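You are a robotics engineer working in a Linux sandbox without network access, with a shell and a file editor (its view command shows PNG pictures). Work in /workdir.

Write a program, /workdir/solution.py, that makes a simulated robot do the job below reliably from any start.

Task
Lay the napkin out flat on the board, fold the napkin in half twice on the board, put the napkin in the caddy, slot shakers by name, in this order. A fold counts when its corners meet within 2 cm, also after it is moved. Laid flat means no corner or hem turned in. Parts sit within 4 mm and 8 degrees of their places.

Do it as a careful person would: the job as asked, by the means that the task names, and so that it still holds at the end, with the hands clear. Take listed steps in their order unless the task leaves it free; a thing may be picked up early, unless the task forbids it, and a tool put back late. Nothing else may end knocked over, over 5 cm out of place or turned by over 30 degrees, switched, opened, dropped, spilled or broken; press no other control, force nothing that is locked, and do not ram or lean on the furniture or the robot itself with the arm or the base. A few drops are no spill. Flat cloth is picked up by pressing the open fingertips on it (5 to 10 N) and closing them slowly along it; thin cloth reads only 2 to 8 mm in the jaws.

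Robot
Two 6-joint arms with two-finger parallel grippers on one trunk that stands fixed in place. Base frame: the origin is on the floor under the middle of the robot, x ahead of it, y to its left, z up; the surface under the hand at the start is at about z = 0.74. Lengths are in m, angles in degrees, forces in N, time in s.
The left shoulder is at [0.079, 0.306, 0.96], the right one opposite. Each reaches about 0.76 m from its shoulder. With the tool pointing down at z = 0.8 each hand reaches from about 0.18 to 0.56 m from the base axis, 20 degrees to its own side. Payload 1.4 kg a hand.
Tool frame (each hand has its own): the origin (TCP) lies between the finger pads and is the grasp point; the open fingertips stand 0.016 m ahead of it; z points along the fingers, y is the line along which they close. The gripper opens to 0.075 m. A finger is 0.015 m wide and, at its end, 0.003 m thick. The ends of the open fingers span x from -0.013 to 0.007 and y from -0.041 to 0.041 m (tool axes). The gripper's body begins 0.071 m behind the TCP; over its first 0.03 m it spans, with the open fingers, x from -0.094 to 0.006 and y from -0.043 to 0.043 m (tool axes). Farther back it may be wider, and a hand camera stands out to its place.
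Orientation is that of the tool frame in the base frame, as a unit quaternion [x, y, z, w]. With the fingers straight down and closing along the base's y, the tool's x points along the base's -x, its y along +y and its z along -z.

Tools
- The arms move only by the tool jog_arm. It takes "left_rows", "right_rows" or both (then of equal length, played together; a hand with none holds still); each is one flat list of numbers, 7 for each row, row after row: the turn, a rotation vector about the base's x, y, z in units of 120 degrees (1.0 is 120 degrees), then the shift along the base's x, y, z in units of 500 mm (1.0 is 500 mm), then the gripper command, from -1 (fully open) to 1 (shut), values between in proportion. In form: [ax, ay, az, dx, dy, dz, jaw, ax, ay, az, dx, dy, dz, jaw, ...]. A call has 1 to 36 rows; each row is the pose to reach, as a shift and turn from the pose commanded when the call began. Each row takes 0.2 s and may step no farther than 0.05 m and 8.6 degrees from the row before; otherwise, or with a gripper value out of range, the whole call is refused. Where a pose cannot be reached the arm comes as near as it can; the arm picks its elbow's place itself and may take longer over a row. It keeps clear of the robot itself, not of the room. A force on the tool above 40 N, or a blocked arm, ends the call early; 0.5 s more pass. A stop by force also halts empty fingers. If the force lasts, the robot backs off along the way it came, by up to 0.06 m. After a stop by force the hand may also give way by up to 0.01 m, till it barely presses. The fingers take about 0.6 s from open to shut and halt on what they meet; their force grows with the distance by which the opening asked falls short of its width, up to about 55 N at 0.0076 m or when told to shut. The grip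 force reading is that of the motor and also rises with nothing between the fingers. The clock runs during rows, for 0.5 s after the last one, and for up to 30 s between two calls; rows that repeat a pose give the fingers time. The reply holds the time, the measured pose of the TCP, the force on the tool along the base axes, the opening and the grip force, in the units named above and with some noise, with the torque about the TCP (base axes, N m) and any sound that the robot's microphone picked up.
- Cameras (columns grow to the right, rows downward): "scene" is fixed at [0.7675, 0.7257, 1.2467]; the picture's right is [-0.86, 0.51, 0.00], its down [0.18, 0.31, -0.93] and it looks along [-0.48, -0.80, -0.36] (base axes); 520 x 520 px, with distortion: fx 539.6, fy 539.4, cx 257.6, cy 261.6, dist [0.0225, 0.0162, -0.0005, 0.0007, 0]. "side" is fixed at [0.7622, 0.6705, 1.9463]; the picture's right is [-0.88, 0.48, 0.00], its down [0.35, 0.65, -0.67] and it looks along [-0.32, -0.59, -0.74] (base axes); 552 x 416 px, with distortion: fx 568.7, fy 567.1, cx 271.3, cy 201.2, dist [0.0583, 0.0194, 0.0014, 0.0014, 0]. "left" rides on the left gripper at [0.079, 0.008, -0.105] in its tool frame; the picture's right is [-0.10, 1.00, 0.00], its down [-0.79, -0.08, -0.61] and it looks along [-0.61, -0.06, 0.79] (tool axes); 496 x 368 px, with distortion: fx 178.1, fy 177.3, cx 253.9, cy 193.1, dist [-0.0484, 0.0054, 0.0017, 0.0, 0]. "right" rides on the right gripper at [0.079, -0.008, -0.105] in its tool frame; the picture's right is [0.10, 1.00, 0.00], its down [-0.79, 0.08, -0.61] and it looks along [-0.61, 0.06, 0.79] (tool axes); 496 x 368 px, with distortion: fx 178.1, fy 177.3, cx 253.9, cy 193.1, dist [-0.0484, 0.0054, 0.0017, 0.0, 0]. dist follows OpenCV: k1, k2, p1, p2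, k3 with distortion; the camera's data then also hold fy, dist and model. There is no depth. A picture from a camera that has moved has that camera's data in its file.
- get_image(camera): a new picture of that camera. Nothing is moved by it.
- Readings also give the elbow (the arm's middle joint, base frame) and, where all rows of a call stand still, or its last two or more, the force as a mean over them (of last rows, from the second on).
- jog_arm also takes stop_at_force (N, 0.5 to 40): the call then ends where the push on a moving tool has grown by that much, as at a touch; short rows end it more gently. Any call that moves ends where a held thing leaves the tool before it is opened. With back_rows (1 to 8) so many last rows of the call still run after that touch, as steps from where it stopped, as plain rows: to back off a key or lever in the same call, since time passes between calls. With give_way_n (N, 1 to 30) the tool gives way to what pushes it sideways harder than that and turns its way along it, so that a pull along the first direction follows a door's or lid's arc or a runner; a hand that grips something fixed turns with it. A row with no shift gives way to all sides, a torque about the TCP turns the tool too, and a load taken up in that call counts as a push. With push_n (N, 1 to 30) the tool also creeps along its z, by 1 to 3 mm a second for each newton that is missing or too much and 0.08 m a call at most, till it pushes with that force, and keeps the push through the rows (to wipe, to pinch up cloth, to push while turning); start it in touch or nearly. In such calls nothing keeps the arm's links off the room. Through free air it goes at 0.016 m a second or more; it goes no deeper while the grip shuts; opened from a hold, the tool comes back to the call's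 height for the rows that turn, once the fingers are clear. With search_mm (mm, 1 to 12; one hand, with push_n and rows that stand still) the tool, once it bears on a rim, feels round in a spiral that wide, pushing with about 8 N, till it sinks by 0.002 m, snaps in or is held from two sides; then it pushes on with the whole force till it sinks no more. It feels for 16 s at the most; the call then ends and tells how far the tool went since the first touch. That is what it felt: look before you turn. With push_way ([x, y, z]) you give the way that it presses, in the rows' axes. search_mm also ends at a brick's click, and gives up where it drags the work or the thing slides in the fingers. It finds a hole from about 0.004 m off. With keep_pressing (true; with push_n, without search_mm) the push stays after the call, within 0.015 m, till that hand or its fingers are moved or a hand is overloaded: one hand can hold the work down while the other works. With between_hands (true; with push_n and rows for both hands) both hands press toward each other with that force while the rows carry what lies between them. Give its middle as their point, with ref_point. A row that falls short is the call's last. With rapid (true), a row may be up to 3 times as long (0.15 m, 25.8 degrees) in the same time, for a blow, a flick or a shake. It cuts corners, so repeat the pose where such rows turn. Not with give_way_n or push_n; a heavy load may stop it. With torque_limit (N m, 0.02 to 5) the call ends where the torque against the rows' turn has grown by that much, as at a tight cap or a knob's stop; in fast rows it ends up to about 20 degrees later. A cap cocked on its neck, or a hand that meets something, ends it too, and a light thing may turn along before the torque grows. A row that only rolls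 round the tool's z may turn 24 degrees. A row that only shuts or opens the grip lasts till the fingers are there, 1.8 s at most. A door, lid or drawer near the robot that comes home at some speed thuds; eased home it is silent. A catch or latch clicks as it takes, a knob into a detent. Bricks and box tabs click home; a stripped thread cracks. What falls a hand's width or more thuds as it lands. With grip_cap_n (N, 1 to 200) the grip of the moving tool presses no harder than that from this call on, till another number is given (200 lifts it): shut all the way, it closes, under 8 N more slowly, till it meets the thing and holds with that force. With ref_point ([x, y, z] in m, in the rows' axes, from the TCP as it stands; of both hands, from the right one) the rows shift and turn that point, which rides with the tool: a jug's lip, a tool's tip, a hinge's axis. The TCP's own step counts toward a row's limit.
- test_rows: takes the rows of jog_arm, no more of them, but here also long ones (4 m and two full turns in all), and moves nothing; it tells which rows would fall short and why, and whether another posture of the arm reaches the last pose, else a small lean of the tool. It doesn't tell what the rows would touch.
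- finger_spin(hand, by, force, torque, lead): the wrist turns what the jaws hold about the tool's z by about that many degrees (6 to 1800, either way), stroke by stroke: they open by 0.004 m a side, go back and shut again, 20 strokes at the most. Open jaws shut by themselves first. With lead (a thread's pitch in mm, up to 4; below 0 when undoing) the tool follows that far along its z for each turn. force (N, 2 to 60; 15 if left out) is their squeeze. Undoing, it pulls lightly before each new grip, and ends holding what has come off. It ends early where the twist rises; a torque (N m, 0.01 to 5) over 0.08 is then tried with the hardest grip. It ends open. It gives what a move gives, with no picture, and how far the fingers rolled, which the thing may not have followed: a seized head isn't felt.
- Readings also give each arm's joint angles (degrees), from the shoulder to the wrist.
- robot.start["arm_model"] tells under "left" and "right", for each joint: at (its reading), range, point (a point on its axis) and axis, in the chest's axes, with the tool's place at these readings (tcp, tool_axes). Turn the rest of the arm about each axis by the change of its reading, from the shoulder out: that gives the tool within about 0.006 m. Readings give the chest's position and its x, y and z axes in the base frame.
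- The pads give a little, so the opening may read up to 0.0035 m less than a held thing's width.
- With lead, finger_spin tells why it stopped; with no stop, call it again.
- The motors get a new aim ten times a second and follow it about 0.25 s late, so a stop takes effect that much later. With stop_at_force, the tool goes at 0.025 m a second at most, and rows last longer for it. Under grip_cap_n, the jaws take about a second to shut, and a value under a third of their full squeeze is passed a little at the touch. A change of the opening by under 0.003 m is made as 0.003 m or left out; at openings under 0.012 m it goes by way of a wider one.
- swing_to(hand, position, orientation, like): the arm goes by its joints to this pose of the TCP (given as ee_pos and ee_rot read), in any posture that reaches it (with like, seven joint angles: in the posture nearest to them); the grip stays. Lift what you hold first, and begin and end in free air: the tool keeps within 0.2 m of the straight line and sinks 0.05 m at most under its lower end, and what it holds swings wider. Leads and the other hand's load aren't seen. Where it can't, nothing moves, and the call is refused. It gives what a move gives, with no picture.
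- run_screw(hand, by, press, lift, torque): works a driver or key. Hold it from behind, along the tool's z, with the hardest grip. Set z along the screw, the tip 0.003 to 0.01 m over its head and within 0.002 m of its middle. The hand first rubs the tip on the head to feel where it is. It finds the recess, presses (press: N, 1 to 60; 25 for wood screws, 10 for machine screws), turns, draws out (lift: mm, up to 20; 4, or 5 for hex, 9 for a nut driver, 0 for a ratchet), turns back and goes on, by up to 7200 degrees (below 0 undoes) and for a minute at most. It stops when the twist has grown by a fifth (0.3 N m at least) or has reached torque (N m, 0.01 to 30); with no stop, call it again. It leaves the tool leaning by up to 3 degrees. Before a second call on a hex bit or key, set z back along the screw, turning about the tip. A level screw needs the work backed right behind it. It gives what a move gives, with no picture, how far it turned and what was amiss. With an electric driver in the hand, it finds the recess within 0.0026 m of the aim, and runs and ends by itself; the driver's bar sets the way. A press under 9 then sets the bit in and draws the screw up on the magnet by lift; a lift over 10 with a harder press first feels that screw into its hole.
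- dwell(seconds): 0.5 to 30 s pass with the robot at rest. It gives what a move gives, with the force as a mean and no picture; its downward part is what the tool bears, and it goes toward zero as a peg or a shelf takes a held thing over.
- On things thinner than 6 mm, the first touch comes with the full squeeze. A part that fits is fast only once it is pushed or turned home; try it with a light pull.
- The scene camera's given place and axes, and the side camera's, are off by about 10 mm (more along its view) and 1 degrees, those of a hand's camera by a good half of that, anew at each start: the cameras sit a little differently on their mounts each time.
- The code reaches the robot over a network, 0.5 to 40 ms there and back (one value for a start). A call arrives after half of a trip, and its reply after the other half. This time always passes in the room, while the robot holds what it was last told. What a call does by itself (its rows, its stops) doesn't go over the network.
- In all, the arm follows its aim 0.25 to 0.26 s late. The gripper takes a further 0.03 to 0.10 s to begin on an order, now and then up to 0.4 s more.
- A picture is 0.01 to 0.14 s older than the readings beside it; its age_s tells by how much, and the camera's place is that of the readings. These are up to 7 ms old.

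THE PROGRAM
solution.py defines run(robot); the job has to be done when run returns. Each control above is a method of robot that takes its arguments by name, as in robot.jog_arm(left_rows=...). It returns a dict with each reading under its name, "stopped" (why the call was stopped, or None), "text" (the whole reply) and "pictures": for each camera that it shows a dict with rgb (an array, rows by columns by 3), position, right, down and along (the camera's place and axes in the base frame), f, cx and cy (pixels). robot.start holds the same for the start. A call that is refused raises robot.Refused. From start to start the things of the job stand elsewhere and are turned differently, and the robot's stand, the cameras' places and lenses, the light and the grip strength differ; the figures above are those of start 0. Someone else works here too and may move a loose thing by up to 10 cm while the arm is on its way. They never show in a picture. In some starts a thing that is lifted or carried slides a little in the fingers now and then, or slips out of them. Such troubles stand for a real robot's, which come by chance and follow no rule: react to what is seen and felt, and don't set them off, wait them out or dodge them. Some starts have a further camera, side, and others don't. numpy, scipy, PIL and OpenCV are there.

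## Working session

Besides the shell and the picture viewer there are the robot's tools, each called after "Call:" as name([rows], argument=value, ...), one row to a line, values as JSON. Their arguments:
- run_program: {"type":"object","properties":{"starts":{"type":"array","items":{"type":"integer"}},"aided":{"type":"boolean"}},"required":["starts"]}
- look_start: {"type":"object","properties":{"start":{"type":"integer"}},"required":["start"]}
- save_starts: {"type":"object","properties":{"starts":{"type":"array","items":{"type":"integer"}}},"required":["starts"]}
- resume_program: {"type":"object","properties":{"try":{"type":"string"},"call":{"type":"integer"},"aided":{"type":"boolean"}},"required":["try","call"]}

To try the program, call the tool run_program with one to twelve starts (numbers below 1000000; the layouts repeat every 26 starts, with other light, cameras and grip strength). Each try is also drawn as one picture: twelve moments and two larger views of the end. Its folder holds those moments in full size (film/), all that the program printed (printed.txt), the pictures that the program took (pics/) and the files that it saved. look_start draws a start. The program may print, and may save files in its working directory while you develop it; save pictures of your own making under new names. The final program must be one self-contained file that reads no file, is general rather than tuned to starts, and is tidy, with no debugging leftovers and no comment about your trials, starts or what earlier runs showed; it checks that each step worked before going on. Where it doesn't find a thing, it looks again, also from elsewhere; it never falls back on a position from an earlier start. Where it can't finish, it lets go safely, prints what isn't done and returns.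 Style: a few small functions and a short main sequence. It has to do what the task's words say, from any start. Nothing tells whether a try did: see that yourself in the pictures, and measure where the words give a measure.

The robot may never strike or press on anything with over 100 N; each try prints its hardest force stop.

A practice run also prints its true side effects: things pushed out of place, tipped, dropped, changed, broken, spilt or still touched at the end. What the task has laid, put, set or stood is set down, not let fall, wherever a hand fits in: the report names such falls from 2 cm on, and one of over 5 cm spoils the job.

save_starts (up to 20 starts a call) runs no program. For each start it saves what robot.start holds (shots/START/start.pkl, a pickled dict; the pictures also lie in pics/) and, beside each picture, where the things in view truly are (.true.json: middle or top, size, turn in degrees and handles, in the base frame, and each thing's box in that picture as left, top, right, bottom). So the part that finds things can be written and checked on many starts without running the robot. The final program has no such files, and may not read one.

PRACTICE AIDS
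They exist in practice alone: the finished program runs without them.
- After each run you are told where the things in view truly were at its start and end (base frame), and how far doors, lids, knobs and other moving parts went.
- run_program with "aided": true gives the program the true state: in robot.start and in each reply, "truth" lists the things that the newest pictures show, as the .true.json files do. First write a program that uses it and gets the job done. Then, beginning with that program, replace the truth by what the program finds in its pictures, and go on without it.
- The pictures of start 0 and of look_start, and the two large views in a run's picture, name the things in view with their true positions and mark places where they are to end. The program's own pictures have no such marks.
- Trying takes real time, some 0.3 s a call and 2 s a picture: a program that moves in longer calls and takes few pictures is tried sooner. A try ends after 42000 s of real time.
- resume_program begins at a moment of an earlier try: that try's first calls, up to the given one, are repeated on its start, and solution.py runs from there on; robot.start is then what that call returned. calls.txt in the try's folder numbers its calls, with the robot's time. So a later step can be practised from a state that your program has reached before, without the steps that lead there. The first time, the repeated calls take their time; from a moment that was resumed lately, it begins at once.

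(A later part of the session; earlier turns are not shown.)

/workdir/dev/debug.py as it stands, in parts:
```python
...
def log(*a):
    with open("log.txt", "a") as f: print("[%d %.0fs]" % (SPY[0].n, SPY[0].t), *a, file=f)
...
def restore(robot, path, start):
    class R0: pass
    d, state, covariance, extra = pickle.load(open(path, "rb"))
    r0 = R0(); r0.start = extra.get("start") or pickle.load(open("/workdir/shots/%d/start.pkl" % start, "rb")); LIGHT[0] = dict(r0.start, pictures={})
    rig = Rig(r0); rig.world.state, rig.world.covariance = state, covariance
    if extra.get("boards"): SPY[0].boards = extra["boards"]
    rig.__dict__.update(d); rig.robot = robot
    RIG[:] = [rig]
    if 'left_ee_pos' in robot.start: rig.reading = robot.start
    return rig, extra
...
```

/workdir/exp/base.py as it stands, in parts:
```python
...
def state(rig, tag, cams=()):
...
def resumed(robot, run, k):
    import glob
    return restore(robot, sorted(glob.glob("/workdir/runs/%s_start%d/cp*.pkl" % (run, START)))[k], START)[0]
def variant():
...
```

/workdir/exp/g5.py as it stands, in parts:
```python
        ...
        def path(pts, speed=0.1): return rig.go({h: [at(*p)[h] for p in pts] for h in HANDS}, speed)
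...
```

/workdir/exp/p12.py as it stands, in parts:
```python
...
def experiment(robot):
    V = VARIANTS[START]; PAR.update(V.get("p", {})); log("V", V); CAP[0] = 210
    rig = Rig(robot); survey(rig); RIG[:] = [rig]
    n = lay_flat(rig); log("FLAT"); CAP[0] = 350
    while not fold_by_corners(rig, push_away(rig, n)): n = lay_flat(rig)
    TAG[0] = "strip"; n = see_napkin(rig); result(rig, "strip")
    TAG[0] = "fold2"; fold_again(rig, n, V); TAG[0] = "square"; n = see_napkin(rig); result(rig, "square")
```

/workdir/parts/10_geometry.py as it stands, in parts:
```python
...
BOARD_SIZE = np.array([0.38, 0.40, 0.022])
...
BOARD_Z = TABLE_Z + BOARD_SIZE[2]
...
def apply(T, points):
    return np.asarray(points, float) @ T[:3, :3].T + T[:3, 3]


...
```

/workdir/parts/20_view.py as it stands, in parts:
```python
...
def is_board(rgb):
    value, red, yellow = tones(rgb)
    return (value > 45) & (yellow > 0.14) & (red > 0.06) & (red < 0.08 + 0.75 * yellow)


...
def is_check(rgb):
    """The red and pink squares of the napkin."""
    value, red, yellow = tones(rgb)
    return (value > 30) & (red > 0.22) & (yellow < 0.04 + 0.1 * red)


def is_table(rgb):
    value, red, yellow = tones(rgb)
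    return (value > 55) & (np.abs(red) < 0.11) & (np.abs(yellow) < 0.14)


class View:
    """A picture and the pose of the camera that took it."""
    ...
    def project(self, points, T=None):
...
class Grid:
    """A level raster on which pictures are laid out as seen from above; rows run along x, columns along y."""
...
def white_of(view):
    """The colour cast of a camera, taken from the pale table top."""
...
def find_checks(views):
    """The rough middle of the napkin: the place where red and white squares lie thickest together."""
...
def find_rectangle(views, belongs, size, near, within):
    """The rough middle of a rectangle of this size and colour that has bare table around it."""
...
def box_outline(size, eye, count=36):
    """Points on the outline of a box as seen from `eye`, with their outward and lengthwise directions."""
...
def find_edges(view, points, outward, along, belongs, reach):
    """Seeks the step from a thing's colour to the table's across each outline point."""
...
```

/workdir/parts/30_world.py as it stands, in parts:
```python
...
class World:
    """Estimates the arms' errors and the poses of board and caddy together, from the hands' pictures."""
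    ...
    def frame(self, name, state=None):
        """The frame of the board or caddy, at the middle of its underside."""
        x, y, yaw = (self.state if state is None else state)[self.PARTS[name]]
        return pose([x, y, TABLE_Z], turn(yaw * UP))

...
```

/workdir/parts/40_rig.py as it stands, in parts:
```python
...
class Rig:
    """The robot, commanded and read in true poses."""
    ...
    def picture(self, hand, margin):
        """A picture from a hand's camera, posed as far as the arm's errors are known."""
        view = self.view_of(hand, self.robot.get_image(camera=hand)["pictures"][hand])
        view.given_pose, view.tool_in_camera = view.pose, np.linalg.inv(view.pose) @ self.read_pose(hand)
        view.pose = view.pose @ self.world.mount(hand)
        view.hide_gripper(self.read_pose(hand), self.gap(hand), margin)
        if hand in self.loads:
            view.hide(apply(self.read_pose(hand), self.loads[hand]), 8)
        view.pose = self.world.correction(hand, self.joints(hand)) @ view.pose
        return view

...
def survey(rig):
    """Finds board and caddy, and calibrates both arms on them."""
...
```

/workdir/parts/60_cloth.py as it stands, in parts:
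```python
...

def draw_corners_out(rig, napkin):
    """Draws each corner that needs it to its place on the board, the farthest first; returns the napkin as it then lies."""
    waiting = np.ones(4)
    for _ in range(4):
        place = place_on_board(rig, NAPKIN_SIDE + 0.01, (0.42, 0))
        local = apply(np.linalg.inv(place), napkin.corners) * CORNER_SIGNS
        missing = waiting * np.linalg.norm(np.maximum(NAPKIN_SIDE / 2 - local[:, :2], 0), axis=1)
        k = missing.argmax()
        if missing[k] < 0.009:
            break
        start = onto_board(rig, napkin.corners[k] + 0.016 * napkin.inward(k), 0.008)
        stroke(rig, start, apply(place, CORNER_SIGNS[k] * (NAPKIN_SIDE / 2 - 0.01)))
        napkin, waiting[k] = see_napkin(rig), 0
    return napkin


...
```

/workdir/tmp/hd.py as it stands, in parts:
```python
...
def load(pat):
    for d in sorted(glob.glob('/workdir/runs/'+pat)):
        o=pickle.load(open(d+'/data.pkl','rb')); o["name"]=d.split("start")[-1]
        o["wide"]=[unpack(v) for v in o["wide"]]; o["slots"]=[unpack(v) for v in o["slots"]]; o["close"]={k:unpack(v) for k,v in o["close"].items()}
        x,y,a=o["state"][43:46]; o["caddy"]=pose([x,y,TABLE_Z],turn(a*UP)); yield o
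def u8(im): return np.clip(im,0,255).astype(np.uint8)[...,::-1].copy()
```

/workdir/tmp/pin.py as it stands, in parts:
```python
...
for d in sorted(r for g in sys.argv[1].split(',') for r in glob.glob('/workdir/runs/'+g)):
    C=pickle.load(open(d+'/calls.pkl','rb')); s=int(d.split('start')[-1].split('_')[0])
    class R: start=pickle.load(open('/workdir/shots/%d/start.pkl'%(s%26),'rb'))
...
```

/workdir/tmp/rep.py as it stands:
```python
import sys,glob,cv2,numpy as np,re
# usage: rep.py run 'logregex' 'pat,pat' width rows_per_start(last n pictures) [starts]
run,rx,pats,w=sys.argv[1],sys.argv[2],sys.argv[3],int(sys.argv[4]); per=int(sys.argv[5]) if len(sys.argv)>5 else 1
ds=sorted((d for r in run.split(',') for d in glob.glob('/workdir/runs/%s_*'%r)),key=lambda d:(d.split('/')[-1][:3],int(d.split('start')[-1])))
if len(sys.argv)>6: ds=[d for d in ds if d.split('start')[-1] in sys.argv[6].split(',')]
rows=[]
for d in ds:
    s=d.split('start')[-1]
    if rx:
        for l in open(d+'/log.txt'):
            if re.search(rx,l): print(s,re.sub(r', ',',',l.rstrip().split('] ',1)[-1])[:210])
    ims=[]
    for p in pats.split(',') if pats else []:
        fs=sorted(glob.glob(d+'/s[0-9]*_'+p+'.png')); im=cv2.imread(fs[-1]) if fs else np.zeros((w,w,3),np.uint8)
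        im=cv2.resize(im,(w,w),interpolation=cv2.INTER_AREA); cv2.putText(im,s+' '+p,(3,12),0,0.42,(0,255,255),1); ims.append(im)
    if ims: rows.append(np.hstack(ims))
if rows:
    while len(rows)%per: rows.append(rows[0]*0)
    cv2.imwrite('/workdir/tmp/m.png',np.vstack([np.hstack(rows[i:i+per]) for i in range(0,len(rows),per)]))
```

View /workdir/tmp/m.png

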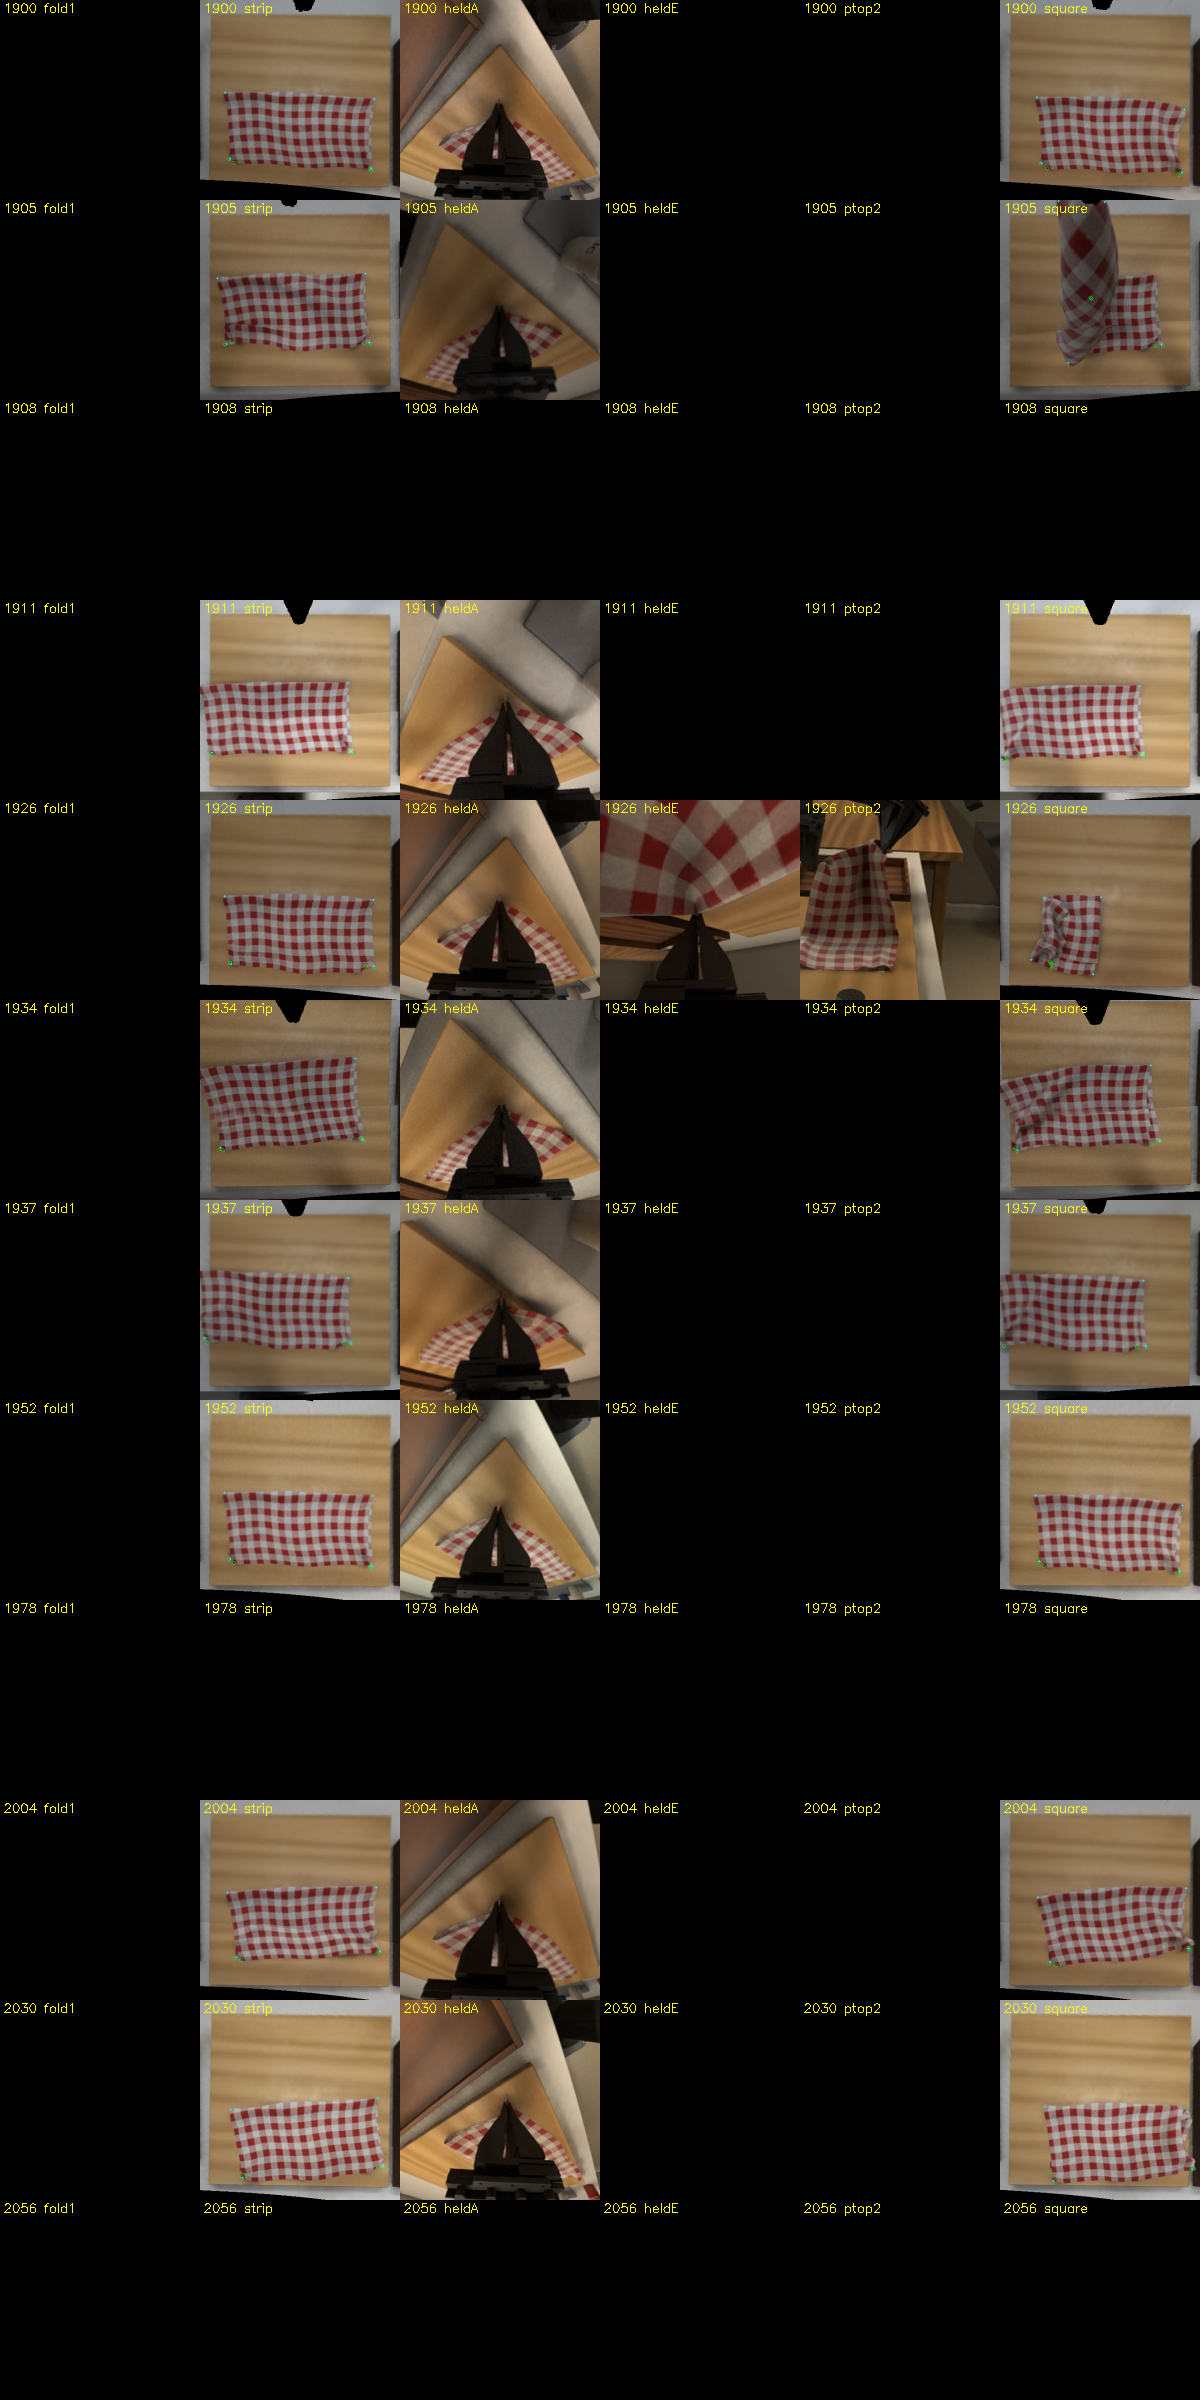

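```bash
cd /workdir && python3 tmp/rep.py 105 '#(held|top2|down|free)' 'pheldE,ptop2,pdownE,pfreeE,pdownA,square' 330 1 1926 | cut -c1-200; python3 - <<'EOF'
import cv2,numpy as np
a=cv2.imread('/workdir/tmp/m.png'); cv2.imwrite('/workdir/tmp/m.png',np.vstack([a[:,:990],a[:,990:]]))
EOF
```

```text
1926 #heldA [[-151,-159,8],[-141,146,1],[-151,142,4],[-153,-160,7]] tips [[-239,429,212],[-138,-151,4]] [0.0,0.0021]
1926 #heldE [[-150,-165,13],[-135,120,1],[-145,117,4],[-150,-165,10]] tips [[-10,-162,12],[-132,-159,19]] [0.0017,0.0021]
1926 #top2 [[-145,-9,156],[-137,112,1],[-148,108,4],[-143,-9,156]] tips [[-19,-8,129],[-131,-23,156]] [0.0017,0.002]
1926 #downE [[-139,109,29],[-137,112,1],[-150,108,1],[-137,109,29]] tips [[-4,104,16],[-127,96,28]] [0.0017,0.0021]
1926 #freeE [[-142,109,28],[-137,111,1],[-150,107,1],[-140,109,28]] tips [[-242,433,206],[-130,96,27]] [0.0517,0.002]
1926 #downA [[-140,114,17],[-137,111,0],[-151,107,1],[-138,114,15]] tips [[-242,434,206],[-130,101,12]] [0.0517,0.002]
```

View /workdir/tmp/m.png

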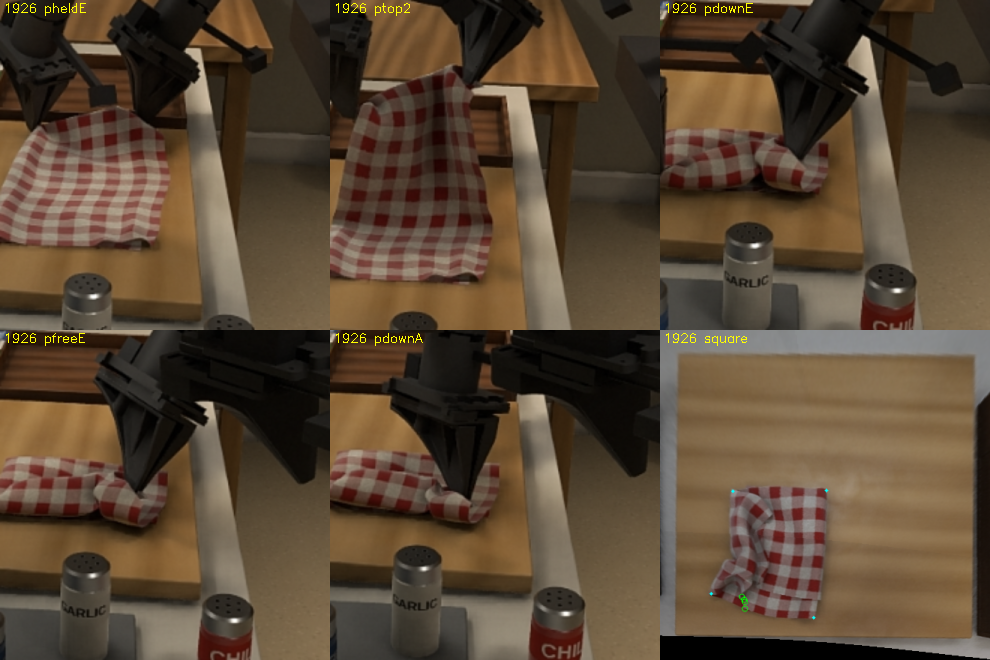

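```bash
cd /workdir && cat > tmp/seq.py <<'EOF'
import sys,glob,cv2,numpy as np
# usage: seq.py run starts width perrow [maxn]
run,starts,w,per=sys.argv[1],sys.argv[2].split(','),int(sys.argv[3]),int(sys.argv[4]); mx=int(sys.argv[5]) if len(sys.argv)>5 else 99
rows=[]
for s in starts:
    fs=[f for f in sorted(glob.glob('/workdir/runs/%s_start%s/s[0-9]*.png'%(run,s))) if any(t in f for t in ('start.png','draw_corner','unroll','push_away','lay'))][:mx]
    ims=[]
    for f in fs:
        im=cv2.resize(cv2.imread(f),(w,w),interpolation=cv2.INTER_AREA); cv2.putText(im,s+' '+f.split('/')[-1][1:10],(3,12),0,0.4,(0,255,255),1); ims.append(im)
    while len(ims)%per: ims.append(ims[0]*0)
    rows+=[np.hstack(ims[i:i+per]) for i in range(0,len(ims),per)]
cv2.imwrite('/workdir/tmp/m.png',np.vstack(rows))
EOF
python3 tmp/seq.py 105 1978,2056,1908 170 7 14; for s in 1978 2056 1908; do grep -h "@" runs/105_start$s/log.txt | cut -c1-130 | tail -8; echo; done
```

```text
[52 84s] @draw_c z[1 1 4 1] open 0.77 err [ 3 36  2  2] A0.76 [299 271 312 194] b[-2 -4  7  0]
[63 98s] @draw_c z[1 1 1 1] open 0.81 err [ 2 24  6  2] A0.80 [299 281 309 212] b[-1  3  5  3]
[76 120s] @draw_c z[1 1 1 1] open 0.81 err [ 2 24  5  2] A0.79 [300 281 307 213] b[-2  4  6  3]
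[89 138s] @draw_c z[1 1 1 1] open 0.87 err [ 3 16  1  3] A0.85 [307 289 312 242] b[-2  3  5  6]
[102 156s] @draw_c z[1 1 1 1] open 0.93 err [ 3 23  2  4] A0.92 [305 286 309 293] b[2 2 5 6]
[114 170s] @draw_c z[1 1 1 1] open 0.95 err [ 3 22  3  4] A0.94 [313 290 310 304] b[2 0 4 6]
[125 184s] @unroll z[1 1 1 1] open 0.78 err [ 3 22  2  4] A0.76 [313 204 298 306] b[ 1 13  2  7]
[138 203s] @draw_c z[1 1 1 1] open 0.98 err [ 3 15  2  3] A0.96 [309 294 312 310] b[2 5 5 6]

[40 64s] @draw_c z[1 1 1 1] open 0.60 err [89 39 83 85] A0.62 [251 307 287 181] b[-9  9  5  3]
[52 83s] @draw_c z[  1 -21 -19   1] open 0.81 err [90 51 82 83] A0.85 [335 292 297 234] b[53 13  4  0]
[65 101s] @draw_c z[  1 -21 -19   1] open 0.81 err [76 50 79 82] A0.85 [321 291 298 247] b[ 9 14  6  0]
[78 122s] @unroll z[  1 -15 -18   1] open 0.63 err [60 56 80 83] A0.66 [322 283 271 138] b[ 20   8   6 -13]
[89 142s] @draw_c z[  2 -18 -21   1] open 0.93 err [104  88  98  98] A0.32 [361 294 337 304] b[ 327 -700   16   11]
[102 161s] @draw_c z[  2 -21 -21   1] open 0.91 err [ 91  63 109  81] A0.69 [337 317 225 290] b[ 24 303  52   1]
[113 179s] @draw_c z[  2 -21 -21   1] open 0.91 err [ 90  63 101  80] A0.71 [336 311 234 290] b[ 31 227   7   1]
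[124 198s] @draw_c z[  2 -21 -21   1] open 0.91 err [88 62 74 79] A0.89 [336 297 269 291] b[ 25  92 -30   4]

[75 102s] @unroll z[4 1 1 1] open 0.81 err [ 3 24  3  0] A0.79 [312 240 253 315] b[ 2  4 -6  7]
[86 117s] @draw_c z[4 1 1 1] open 0.96 err [ 3 23  3  0] A0.94 [309 293 308 313] b[2 4 2 5]
[97 133s] @draw_c z[4 1 1 1] open 0.95 err [ 2 14  4  1] A0.93 [310 296 307 309] b[1 4 2 6]
[108 150s] @draw_c z[4 1 1 1] open 0.97 err [ 3 14  4  1] A0.95 [307 297 310 316] b[2 5 3 7]
[119 163s] @draw_c z[2 1 1 1] open 0.97 err [ 3 14  3  1] A0.95 [307 298 313 315] b[2 4 2 6]
[130 178s] @unroll z[2 1 1 1] open 0.79 err [3 3 2 1] A0.76 [242 236 314 316] b[2 0 2 6]
[141 195s] @draw_c z[2 1 1 1] open 0.97 err [3 2 2 1] A0.94 [305 309 305 313] b[1 6 1 6]
[153 210s] @draw_c z[2 1 1 1] open 0.98 err [4 2 2 1] A0.95 [310 311 309 313] b[2 5 2 6]
```

View /workdir/tmp/m.png

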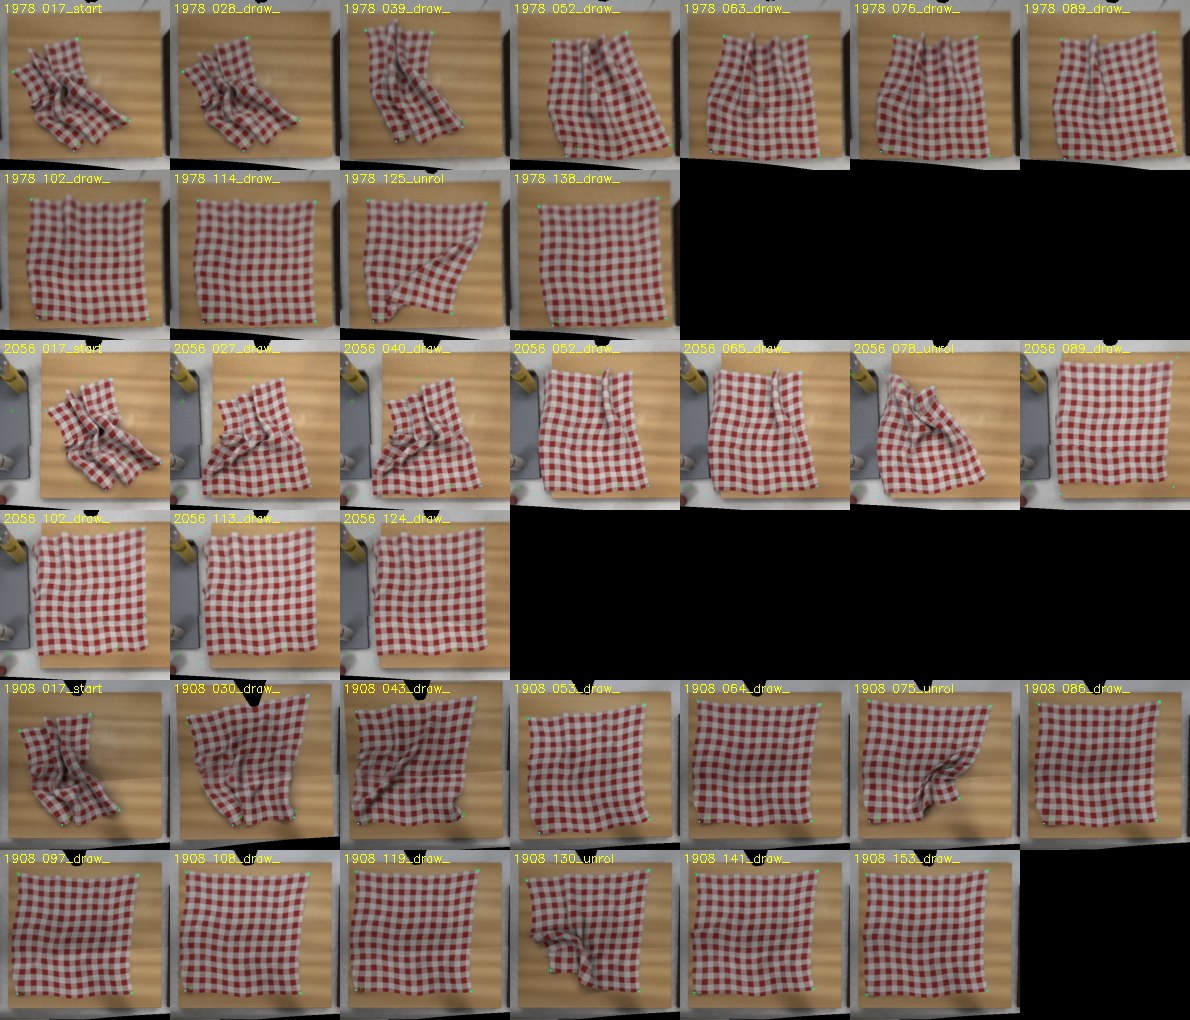

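```bash
cd /workdir && cat > tmp/tuck.py <<'EOF'
import glob,re,numpy as np,collections
R=[]
for f in glob.glob('/workdir/runs/09[3-9]*/log.txt')+glob.glob('/workdir/runs/10*/log.txt'):
    s=int(f.split('start')[-1].split('/')[0].split('_')[0])%26
    for l in open(f):
        m=re.search(r'@(draw_c|start) .*err \[(.*?)\] A(\S+) \[(.*?)\] b\[(.*?)\]',l)
        if m and float(m.group(3))>0.88:
            R.append((s,np.array(m.group(2).split(),int),float(m.group(3)),np.array(m.group(4).split(),int),np.array(m.group(5).split(),int)))
print(len(R))
for name,sel in (('layout2',lambda s:s==2),('others',lambda s:s!=2)):
    c=collections.Counter(tuple(np.nonzero(e>9)[0]) for s,e,a,S,b in R if sel(s)); print(name,[(tuple(map(int,k)),v) for k,v in c.most_common(8)])
ok=[r for r in R if r[1].max()<8 and r[2]>0.94]
print('clean sides',np.mean([r[3] for r in ok],0),np.std([r[3] for r in ok],0),'blunt',np.mean([r[4] for r in ok],0),np.std([r[4] for r in ok],0))
for k in range(4):
    T=[r for r in R if r[1][k]>9 and (r[1]>9).sum()==1 and r[1][k]<45]
    if T: print(k,len(T),'sides',np.mean([r[3] for r in T],0).round(),'blunt',np.mean([r[4] for r in T],0).round(1),np.std([r[4] for r in T],0).round(1)); print([ (r[0],int(r[1][k]),r[3].tolist()) for r in T[::max(1,len(T)//10)]])
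EOF
python3 tmp/tuck.py; ls runs/105_start2056/pics | head -20; head -c 600 runs/105_start2056/pics/$(ls runs/105_start2056/pics | grep json | sed -n 5p); cat tmp/hd.py
```

```text
259
layout2 [((), 154), ((3,), 11), ((1,), 8), ((0, 1, 2, 3), 1)]
others [((1,), 43), ((), 39), ((1, 2), 3)]
clean sides [309.31531532 310.45045045 312.0990991  314.92792793] [2.96520963 1.52302886 3.06375191 1.8778544 ] blunt [1.36936937 3.99099099 4.72072072 6.51351351] [0.82667169 1.16631008 1.35680581 5.93184241]
1 51 sides [307. 289. 309. 310.] blunt [1.2 3.7 3.1 6.1] [1.  3.4 2.6 1.5]
[(9, 31, [301, 271, 309, 308]), (9, 19, [308, 289, 307, 318]), (21, 27, [305, 286, 315, 308]), (21, 22, [311, 292, 313, 312]), (12, 22, [310, 293, 310, 313]), (5, 13, [301, 273, 306, 318]), (14, 22, [307, 285, 313, 315]), (13, 24, [302, 293, 314, 313]), (2, 22, [313, 290, 310, 304]), (10, 14, [310, 296, 307, 309]), (2, 25, [307, 277, 311, 304])]
3 11 sides [308. 309. 303. 297.] blunt [ 0.   4.7  3.7 -4.2] [ 1.4  1.4  1.3 13.3]
[(2, 28, [306, 313, 308, 280]), (2, 21, [310, 312, 308, 295]), (2, 25, [311, 313, 309, 290]), (2, 31, [311, 312, 313, 286]), (2, 31, [306, 310, 312, 288]), (2, 25, [314, 313, 311, 292]), (2, 22, [305, 313, 295, 309]), (2, 12, [304, 277, 299, 304]), (2, 12, [303, 310, 295, 299]), (2, 28, [304, 311, 286, 311]), (2, 23, [310, 314, 292, 310])]
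000_left.json
000_left.png
000_right.json
000_right.png
000_scene.json
000_scene.png
000_side.json
000_side.png
002_left.json
002_left.png
003_left.json
003_left.png
006_left.json
006_left.png
008_left.json
008_left.png
011_right.json
011_right.png
013_right.json
013_right.png
{"position": [0.3517, 0.1537, 1.0793], "right": [0.3842, 0.9229, 0.0234], "down": [0.5458, -0.2475, 0.8005], "along": [0.7446, -0.2948, -0.5988], "f": 178.1, "cx": 253.9, "cy": 193.1, "fy": 177.3, "dist": [-0.0484, 0.0054, 0.0017, 0.0, 0], "model": "radial", "age_s": 0.077}import pickle,glob,cv2,numpy as np,sys
exec("".join(open(f).read() for f in sorted(glob.glob('/workdir/parts/*.py'))))
np.set_printoptions(suppress=True, linewidth=200, precision=1)
def unpack(d):
    v=View.__new__(View); v.__dict__.update(d); v.rgb=v.rgb.astype(np.float32); v.free=v.free.astype(np.float32); return v
def load(pat):
    for d in sorted(glob.glob('/workdir/runs/'+pat)):
        o=pickle.load(open(d+'/data.pkl','rb')); o["name"]=d.split("start")[-1]
        o["wide"]=[unpack(v) for v in o["wide"]]; o["slots"]=[unpack(v) for v in o["slots"]]; o["close"]={k:unpack(v) for k,v in o["close"].items()}
        x,y,a=o["state"][43:46]; o["caddy"]=pose([x,y,TABLE_Z],turn(a*UP)); yield o
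def u8(im): return np.clip(im,0,255).astype(np.uint8)[...,::-1].copy()
```

```bash
cd /workdir && cat > tmp/sv.py <<'EOF'
exec(open('/workdir/tmp/hd.py').read())
import json
def pic(f):
    d=json.load(open(f[:-4]+'.json')); d['rgb']=cv2.imread(f)[...,::-1]; return d
def first_views(d):
    P={f.split('_')[-1][:-4]:pic(f) for f in sorted(glob.glob(d+'/pics/000_*.png'))}
    W={n:white_of(View(p)) for n,p in P.items()}
    def v(n,p): x=View(p); x.rgb/=W[n]; return x
    f=sorted(glob.glob(d+'/pics/*.png'))[len(P)]; n=f.split('_')[-1][:-4]
    return {k:v(k,p) for k,p in P.items()}, v(n,pic(f)), n
if __name__=="__main__":
    np.set_printoptions(precision=3); ims=[]
    for d in sys.argv[1:]:
        V,h,n=first_views('/workdir/runs/'+d); order=list(pickle.load(open('/workdir/shots/2/start.pkl','rb'))["pictures"]); print(order,n)
        for tag,views in (("start",list(V.values())),("hand+first",[h,V[order[0]]]),("hand",[h]),("scene",[V["scene"]])):
            c=find_checks(views); b=None if c is None else find_rectangle(views,is_board,BOARD_SIZE,c,0.15); print(d,tag,c,b)
        g=Grid((0.5,0.05),(0.7,0.9),0.002); row=[]
        for v in (h,V["scene"]):
            rgb,seen=g.picture(v,BOARD_Z); row+=[u8(rgb*seen[...,None])[::-1,::-1], u8(np.dstack([is_check(rgb),is_board(rgb),is_table(rgb)])*255.*seen[...,None])[::-1,::-1]]
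        ims.append(np.hstack(row))
    cv2.imwrite('/workdir/tmp/m.png',cv2.resize(np.vstack(ims),None,fx=.7,fy=.7))
EOF
python3 tmp/sv.py 105_start2056 098_start1224
```

```text
['scene', 'right', 'left', 'side'] left
105_start2056 start [0.486 0.14 ] [0.521 0.09 ]
105_start2056 hand+first [0.494 0.14 ] [0.539 0.07 ]
105_start2056 hand [0.474 0.12 ] [0.529 0.07 ]
105_start2056 scene [0.522 0.176] [0.542 0.146]
['scene', 'right', 'left', 'side'] left
098_start1224 start [0.446 0.132] [0.506 0.092]
098_start1224 hand+first [0.482 0.144] [0.527 0.074]
098_start1224 hand [0.474 0.124] [0.524 0.069]
098_start1224 scene [0.498 0.184] [0.528 0.139]
```

View /workdir/tmp/m.png

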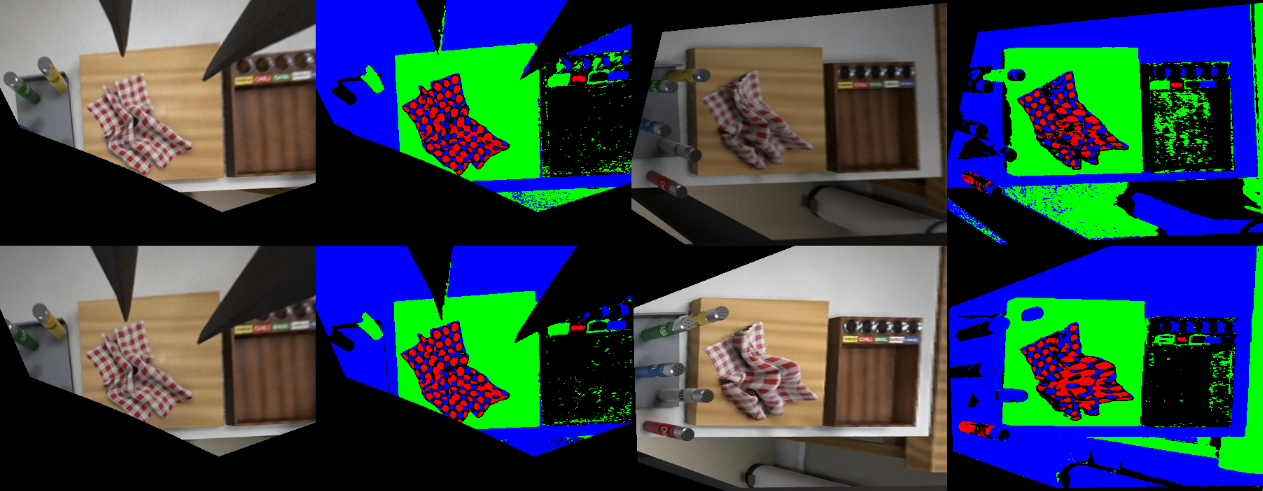

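```bash
cd /workdir && cat > tmp/replay.py <<'EOF'
exec(open('/workdir/tmp/sv.py').read().split('if __name__')[0])
import re
class Replay:
    """Plays back the replies of a recorded try."""
    def __init__(s, d):
        s.d = '/workdir/runs/' + d; s.calls = pickle.load(open(s.d + '/calls.pkl', 'rb')); s.n = 0
        k = int(d.split('start')[-1]); s.start = dict(pickle.load(open('/workdir/shots/%d/start.pkl' % (k % 26), 'rb')))
        s.start["pictures"] = {n: pic(s.d + '/pics/000_%s.png' % n) for n in ("scene", "right", "left", "side") if os.path.exists(s.d + '/pics/000_%s.png' % n)}
        cp = sorted(glob.glob(s.d + '/cp*.pkl'))
        if cp: s.start = dict(pickle.load(open(cp[0], 'rb'))[3]["start"], pictures=s.start["pictures"])
    def next(s, name):
        while s.calls[s.n][0] != name: s.n += 1
        s.n += 1; return s.calls[s.n - 1][2]
    def jog_arm(s, **k):
        return s.next("jog_arm") if s.calls[s.n][0] == "jog_arm" else s.last()
    def last(s): return [c[2] for c in s.calls[:s.n] if c[0] == "jog_arm"][-1]
    def get_image(s, camera):
        while not (s.calls[s.n][0] == "get_image" and s.calls[s.n][1]["camera"] == camera): s.n += 1
        s.n += 1; s.rig.reading = s.last()
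        return dict(pictures={camera: pic(s.d + '/pics/%03d_%s.png' % (s.n, camera))})
import os
def replayed(d):
    r = Replay(d); rig = Rig(r); r.rig = rig; return rig
if __name__ == "__main__":
    np.set_printoptions(precision=3); rows = []
    _reg = World.register
    def reg(self, hand, view, q, rough=False):
        c = _reg(self, hand, view, q, rough); print("  ", hand, rough, self.state[40:], {k: tuple(map(int, v)) for k, v in c.items()})
        im = u8(view.rgb * (0.5 + 0.5 * view.free[..., None]))
        for name, (size, belongs) in self.BOXES.items():
            T = self.frame(name); p, o, a = box_outline(size, apply(np.linalg.inv(T), view.place))
            for u in view.project(apply(T, p)): cv2.circle(im, tuple(int(x) for x in np.clip(u, -999, 999)), 1, (0, 255, 0), -1)
            for u in find_edges(view, apply(T, p), o @ T[:3, :3].T, a @ T[:3, :3].T, belongs, 3)[1]: cv2.circle(im, tuple(int(x) for x in u), 2, (0, 0, 255), -1)
        ims.append(im); return c
    World.register = reg
    for d in sys.argv[1:]:
        ims = []; rig = replayed(d); print(d); survey(rig); rows += [np.hstack(ims[:3]), np.hstack(ims[3:6])]
    cv2.imwrite('/workdir/tmp/m.png', cv2.resize(np.vstack(rows), None, fx=.8, fy=.8))
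EOF
python3 tmp/replay.py 105_start2056 098_start1224
```

```text
105_start2056
   left True [ 0.533  0.171  0.02   0.517 -0.24   0.024] {'board': (35, 99), 'caddy': (42, 114)}Traceback (most recent call last):
  File "/workdir/tmp/replay.py", line 37, in <module>
    ims = []; rig = replayed(d); print(d); survey(rig); rows += [np.hstack(ims[:3]), np.hstack(ims[3:6])]
                                           ~~~~~~^^^^^
  File "<string>", line 682, in survey
  File "<string>", line 642, in look_at
  File "<string>", line 623, in look
  File "<string>", line 612, in picture
  File "/workdir/tmp/replay.py", line 20, in get_image
    return dict(pictures={camera: pic(s.d + '/pics/%03d_%s.png' % (s.n, camera))})
                                  ~~~^^^^^^^^^^^^^^^^^^^^^^^^^^^^^^^^^^^^^^^^^^^
  File "<string>", line 4, in pic
FileNotFoundError: [Errno 2] No such file or directory: '/workdir/runs/105_start2056/pics/005_left.json'
```

View /workdir/tmp/m.png

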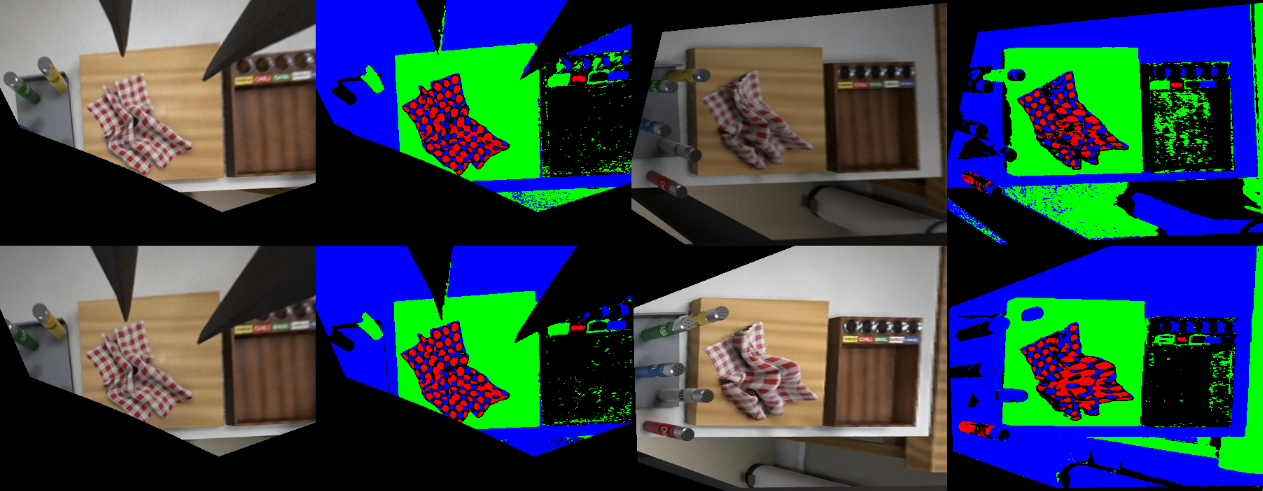

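```bash
cd /workdir && python3 - <<'EOF'
p='tmp/replay.py'; s=open(p).read()
s=s.replace('''        return dict(pictures={camera: pic(s.d + '/pics/%03d_%s.png' % (s.n, camera))})''','''        k = sum(c[0] == "get_image" and c[1]["camera"] == camera for c in s.calls[:s.n])
        return dict(pictures={camera: pic(sorted(glob.glob(s.d + '/pics/*_%s.png' % camera))[k])})''')
s=s.replace('''    World.register = reg
''','''    World.register = reg
    _pr = place_roughly
    def place_roughly(rig, views): r = _pr(rig, views); print("   rough", r, rig.world.state[40:]); return r
''')
open(p,'w').write(s)
EOF
python3 tmp/replay.py 105_start2056 098_start1224
```

```text
105_start2056
   rough True [ 0.521  0.09   0.     0.511 -0.185  0.   ]
   rough True [ 0.539  0.145  0.     0.514 -0.19   0.   ]
   left True [ 0.533  0.171  0.02   0.517 -0.24   0.024] {'board': (35, 99), 'caddy': (42, 114)}
   left True [ 0.519  0.175  0.014  0.501 -0.255  0.021] {'board': (33, 74), 'caddy': (53, 96)}
   left False [ 0.519  0.174  0.01   0.499 -0.264  0.014] {'board': (24, 93), 'caddy': (21, 53)}
   right True [ 0.514  0.154  0.009  0.493 -0.281  0.011] {'board': (88, 106), 'caddy': (1, 11)}
   right True [ 0.504  0.13   0.019  0.487 -0.304  0.018] {'board': (59, 83), 'caddy': (5, 62)}
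   right False [ 0.507  0.128  0.026  0.492 -0.305  0.024] {'board': (89, 96), 'caddy': (0, 0)}
098_start1224
   rough True [ 0.506  0.092  0.     0.486 -0.188  0.   ]
   rough True [ 0.527  0.139  0.     0.502 -0.186  0.   ]
   left True [ 0.512  0.179  0.024  0.499 -0.263  0.029] {'board': (29, 89), 'caddy': (55, 104)}
   left True [ 0.512  0.178  0.023  0.499 -0.264  0.029] {'board': (32, 72), 'caddy': (54, 92)}
   left False [ 0.515  0.178  0.013  0.497 -0.267  0.018] {'board': (18, 76), 'caddy': (28, 45)}
   right True [ 0.51   0.168  0.011  0.49  -0.274  0.013] {'board': (48, 109), 'caddy': (10, 21)}
   right True [ 0.5    0.135  0.041  0.492 -0.305  0.039] {'board': (60, 87), 'caddy': (8, 58)}
   right False [ 0.503  0.129  0.046  0.497 -0.31   0.042] {'board': (91, 93), 'caddy': (0, 0)}
```

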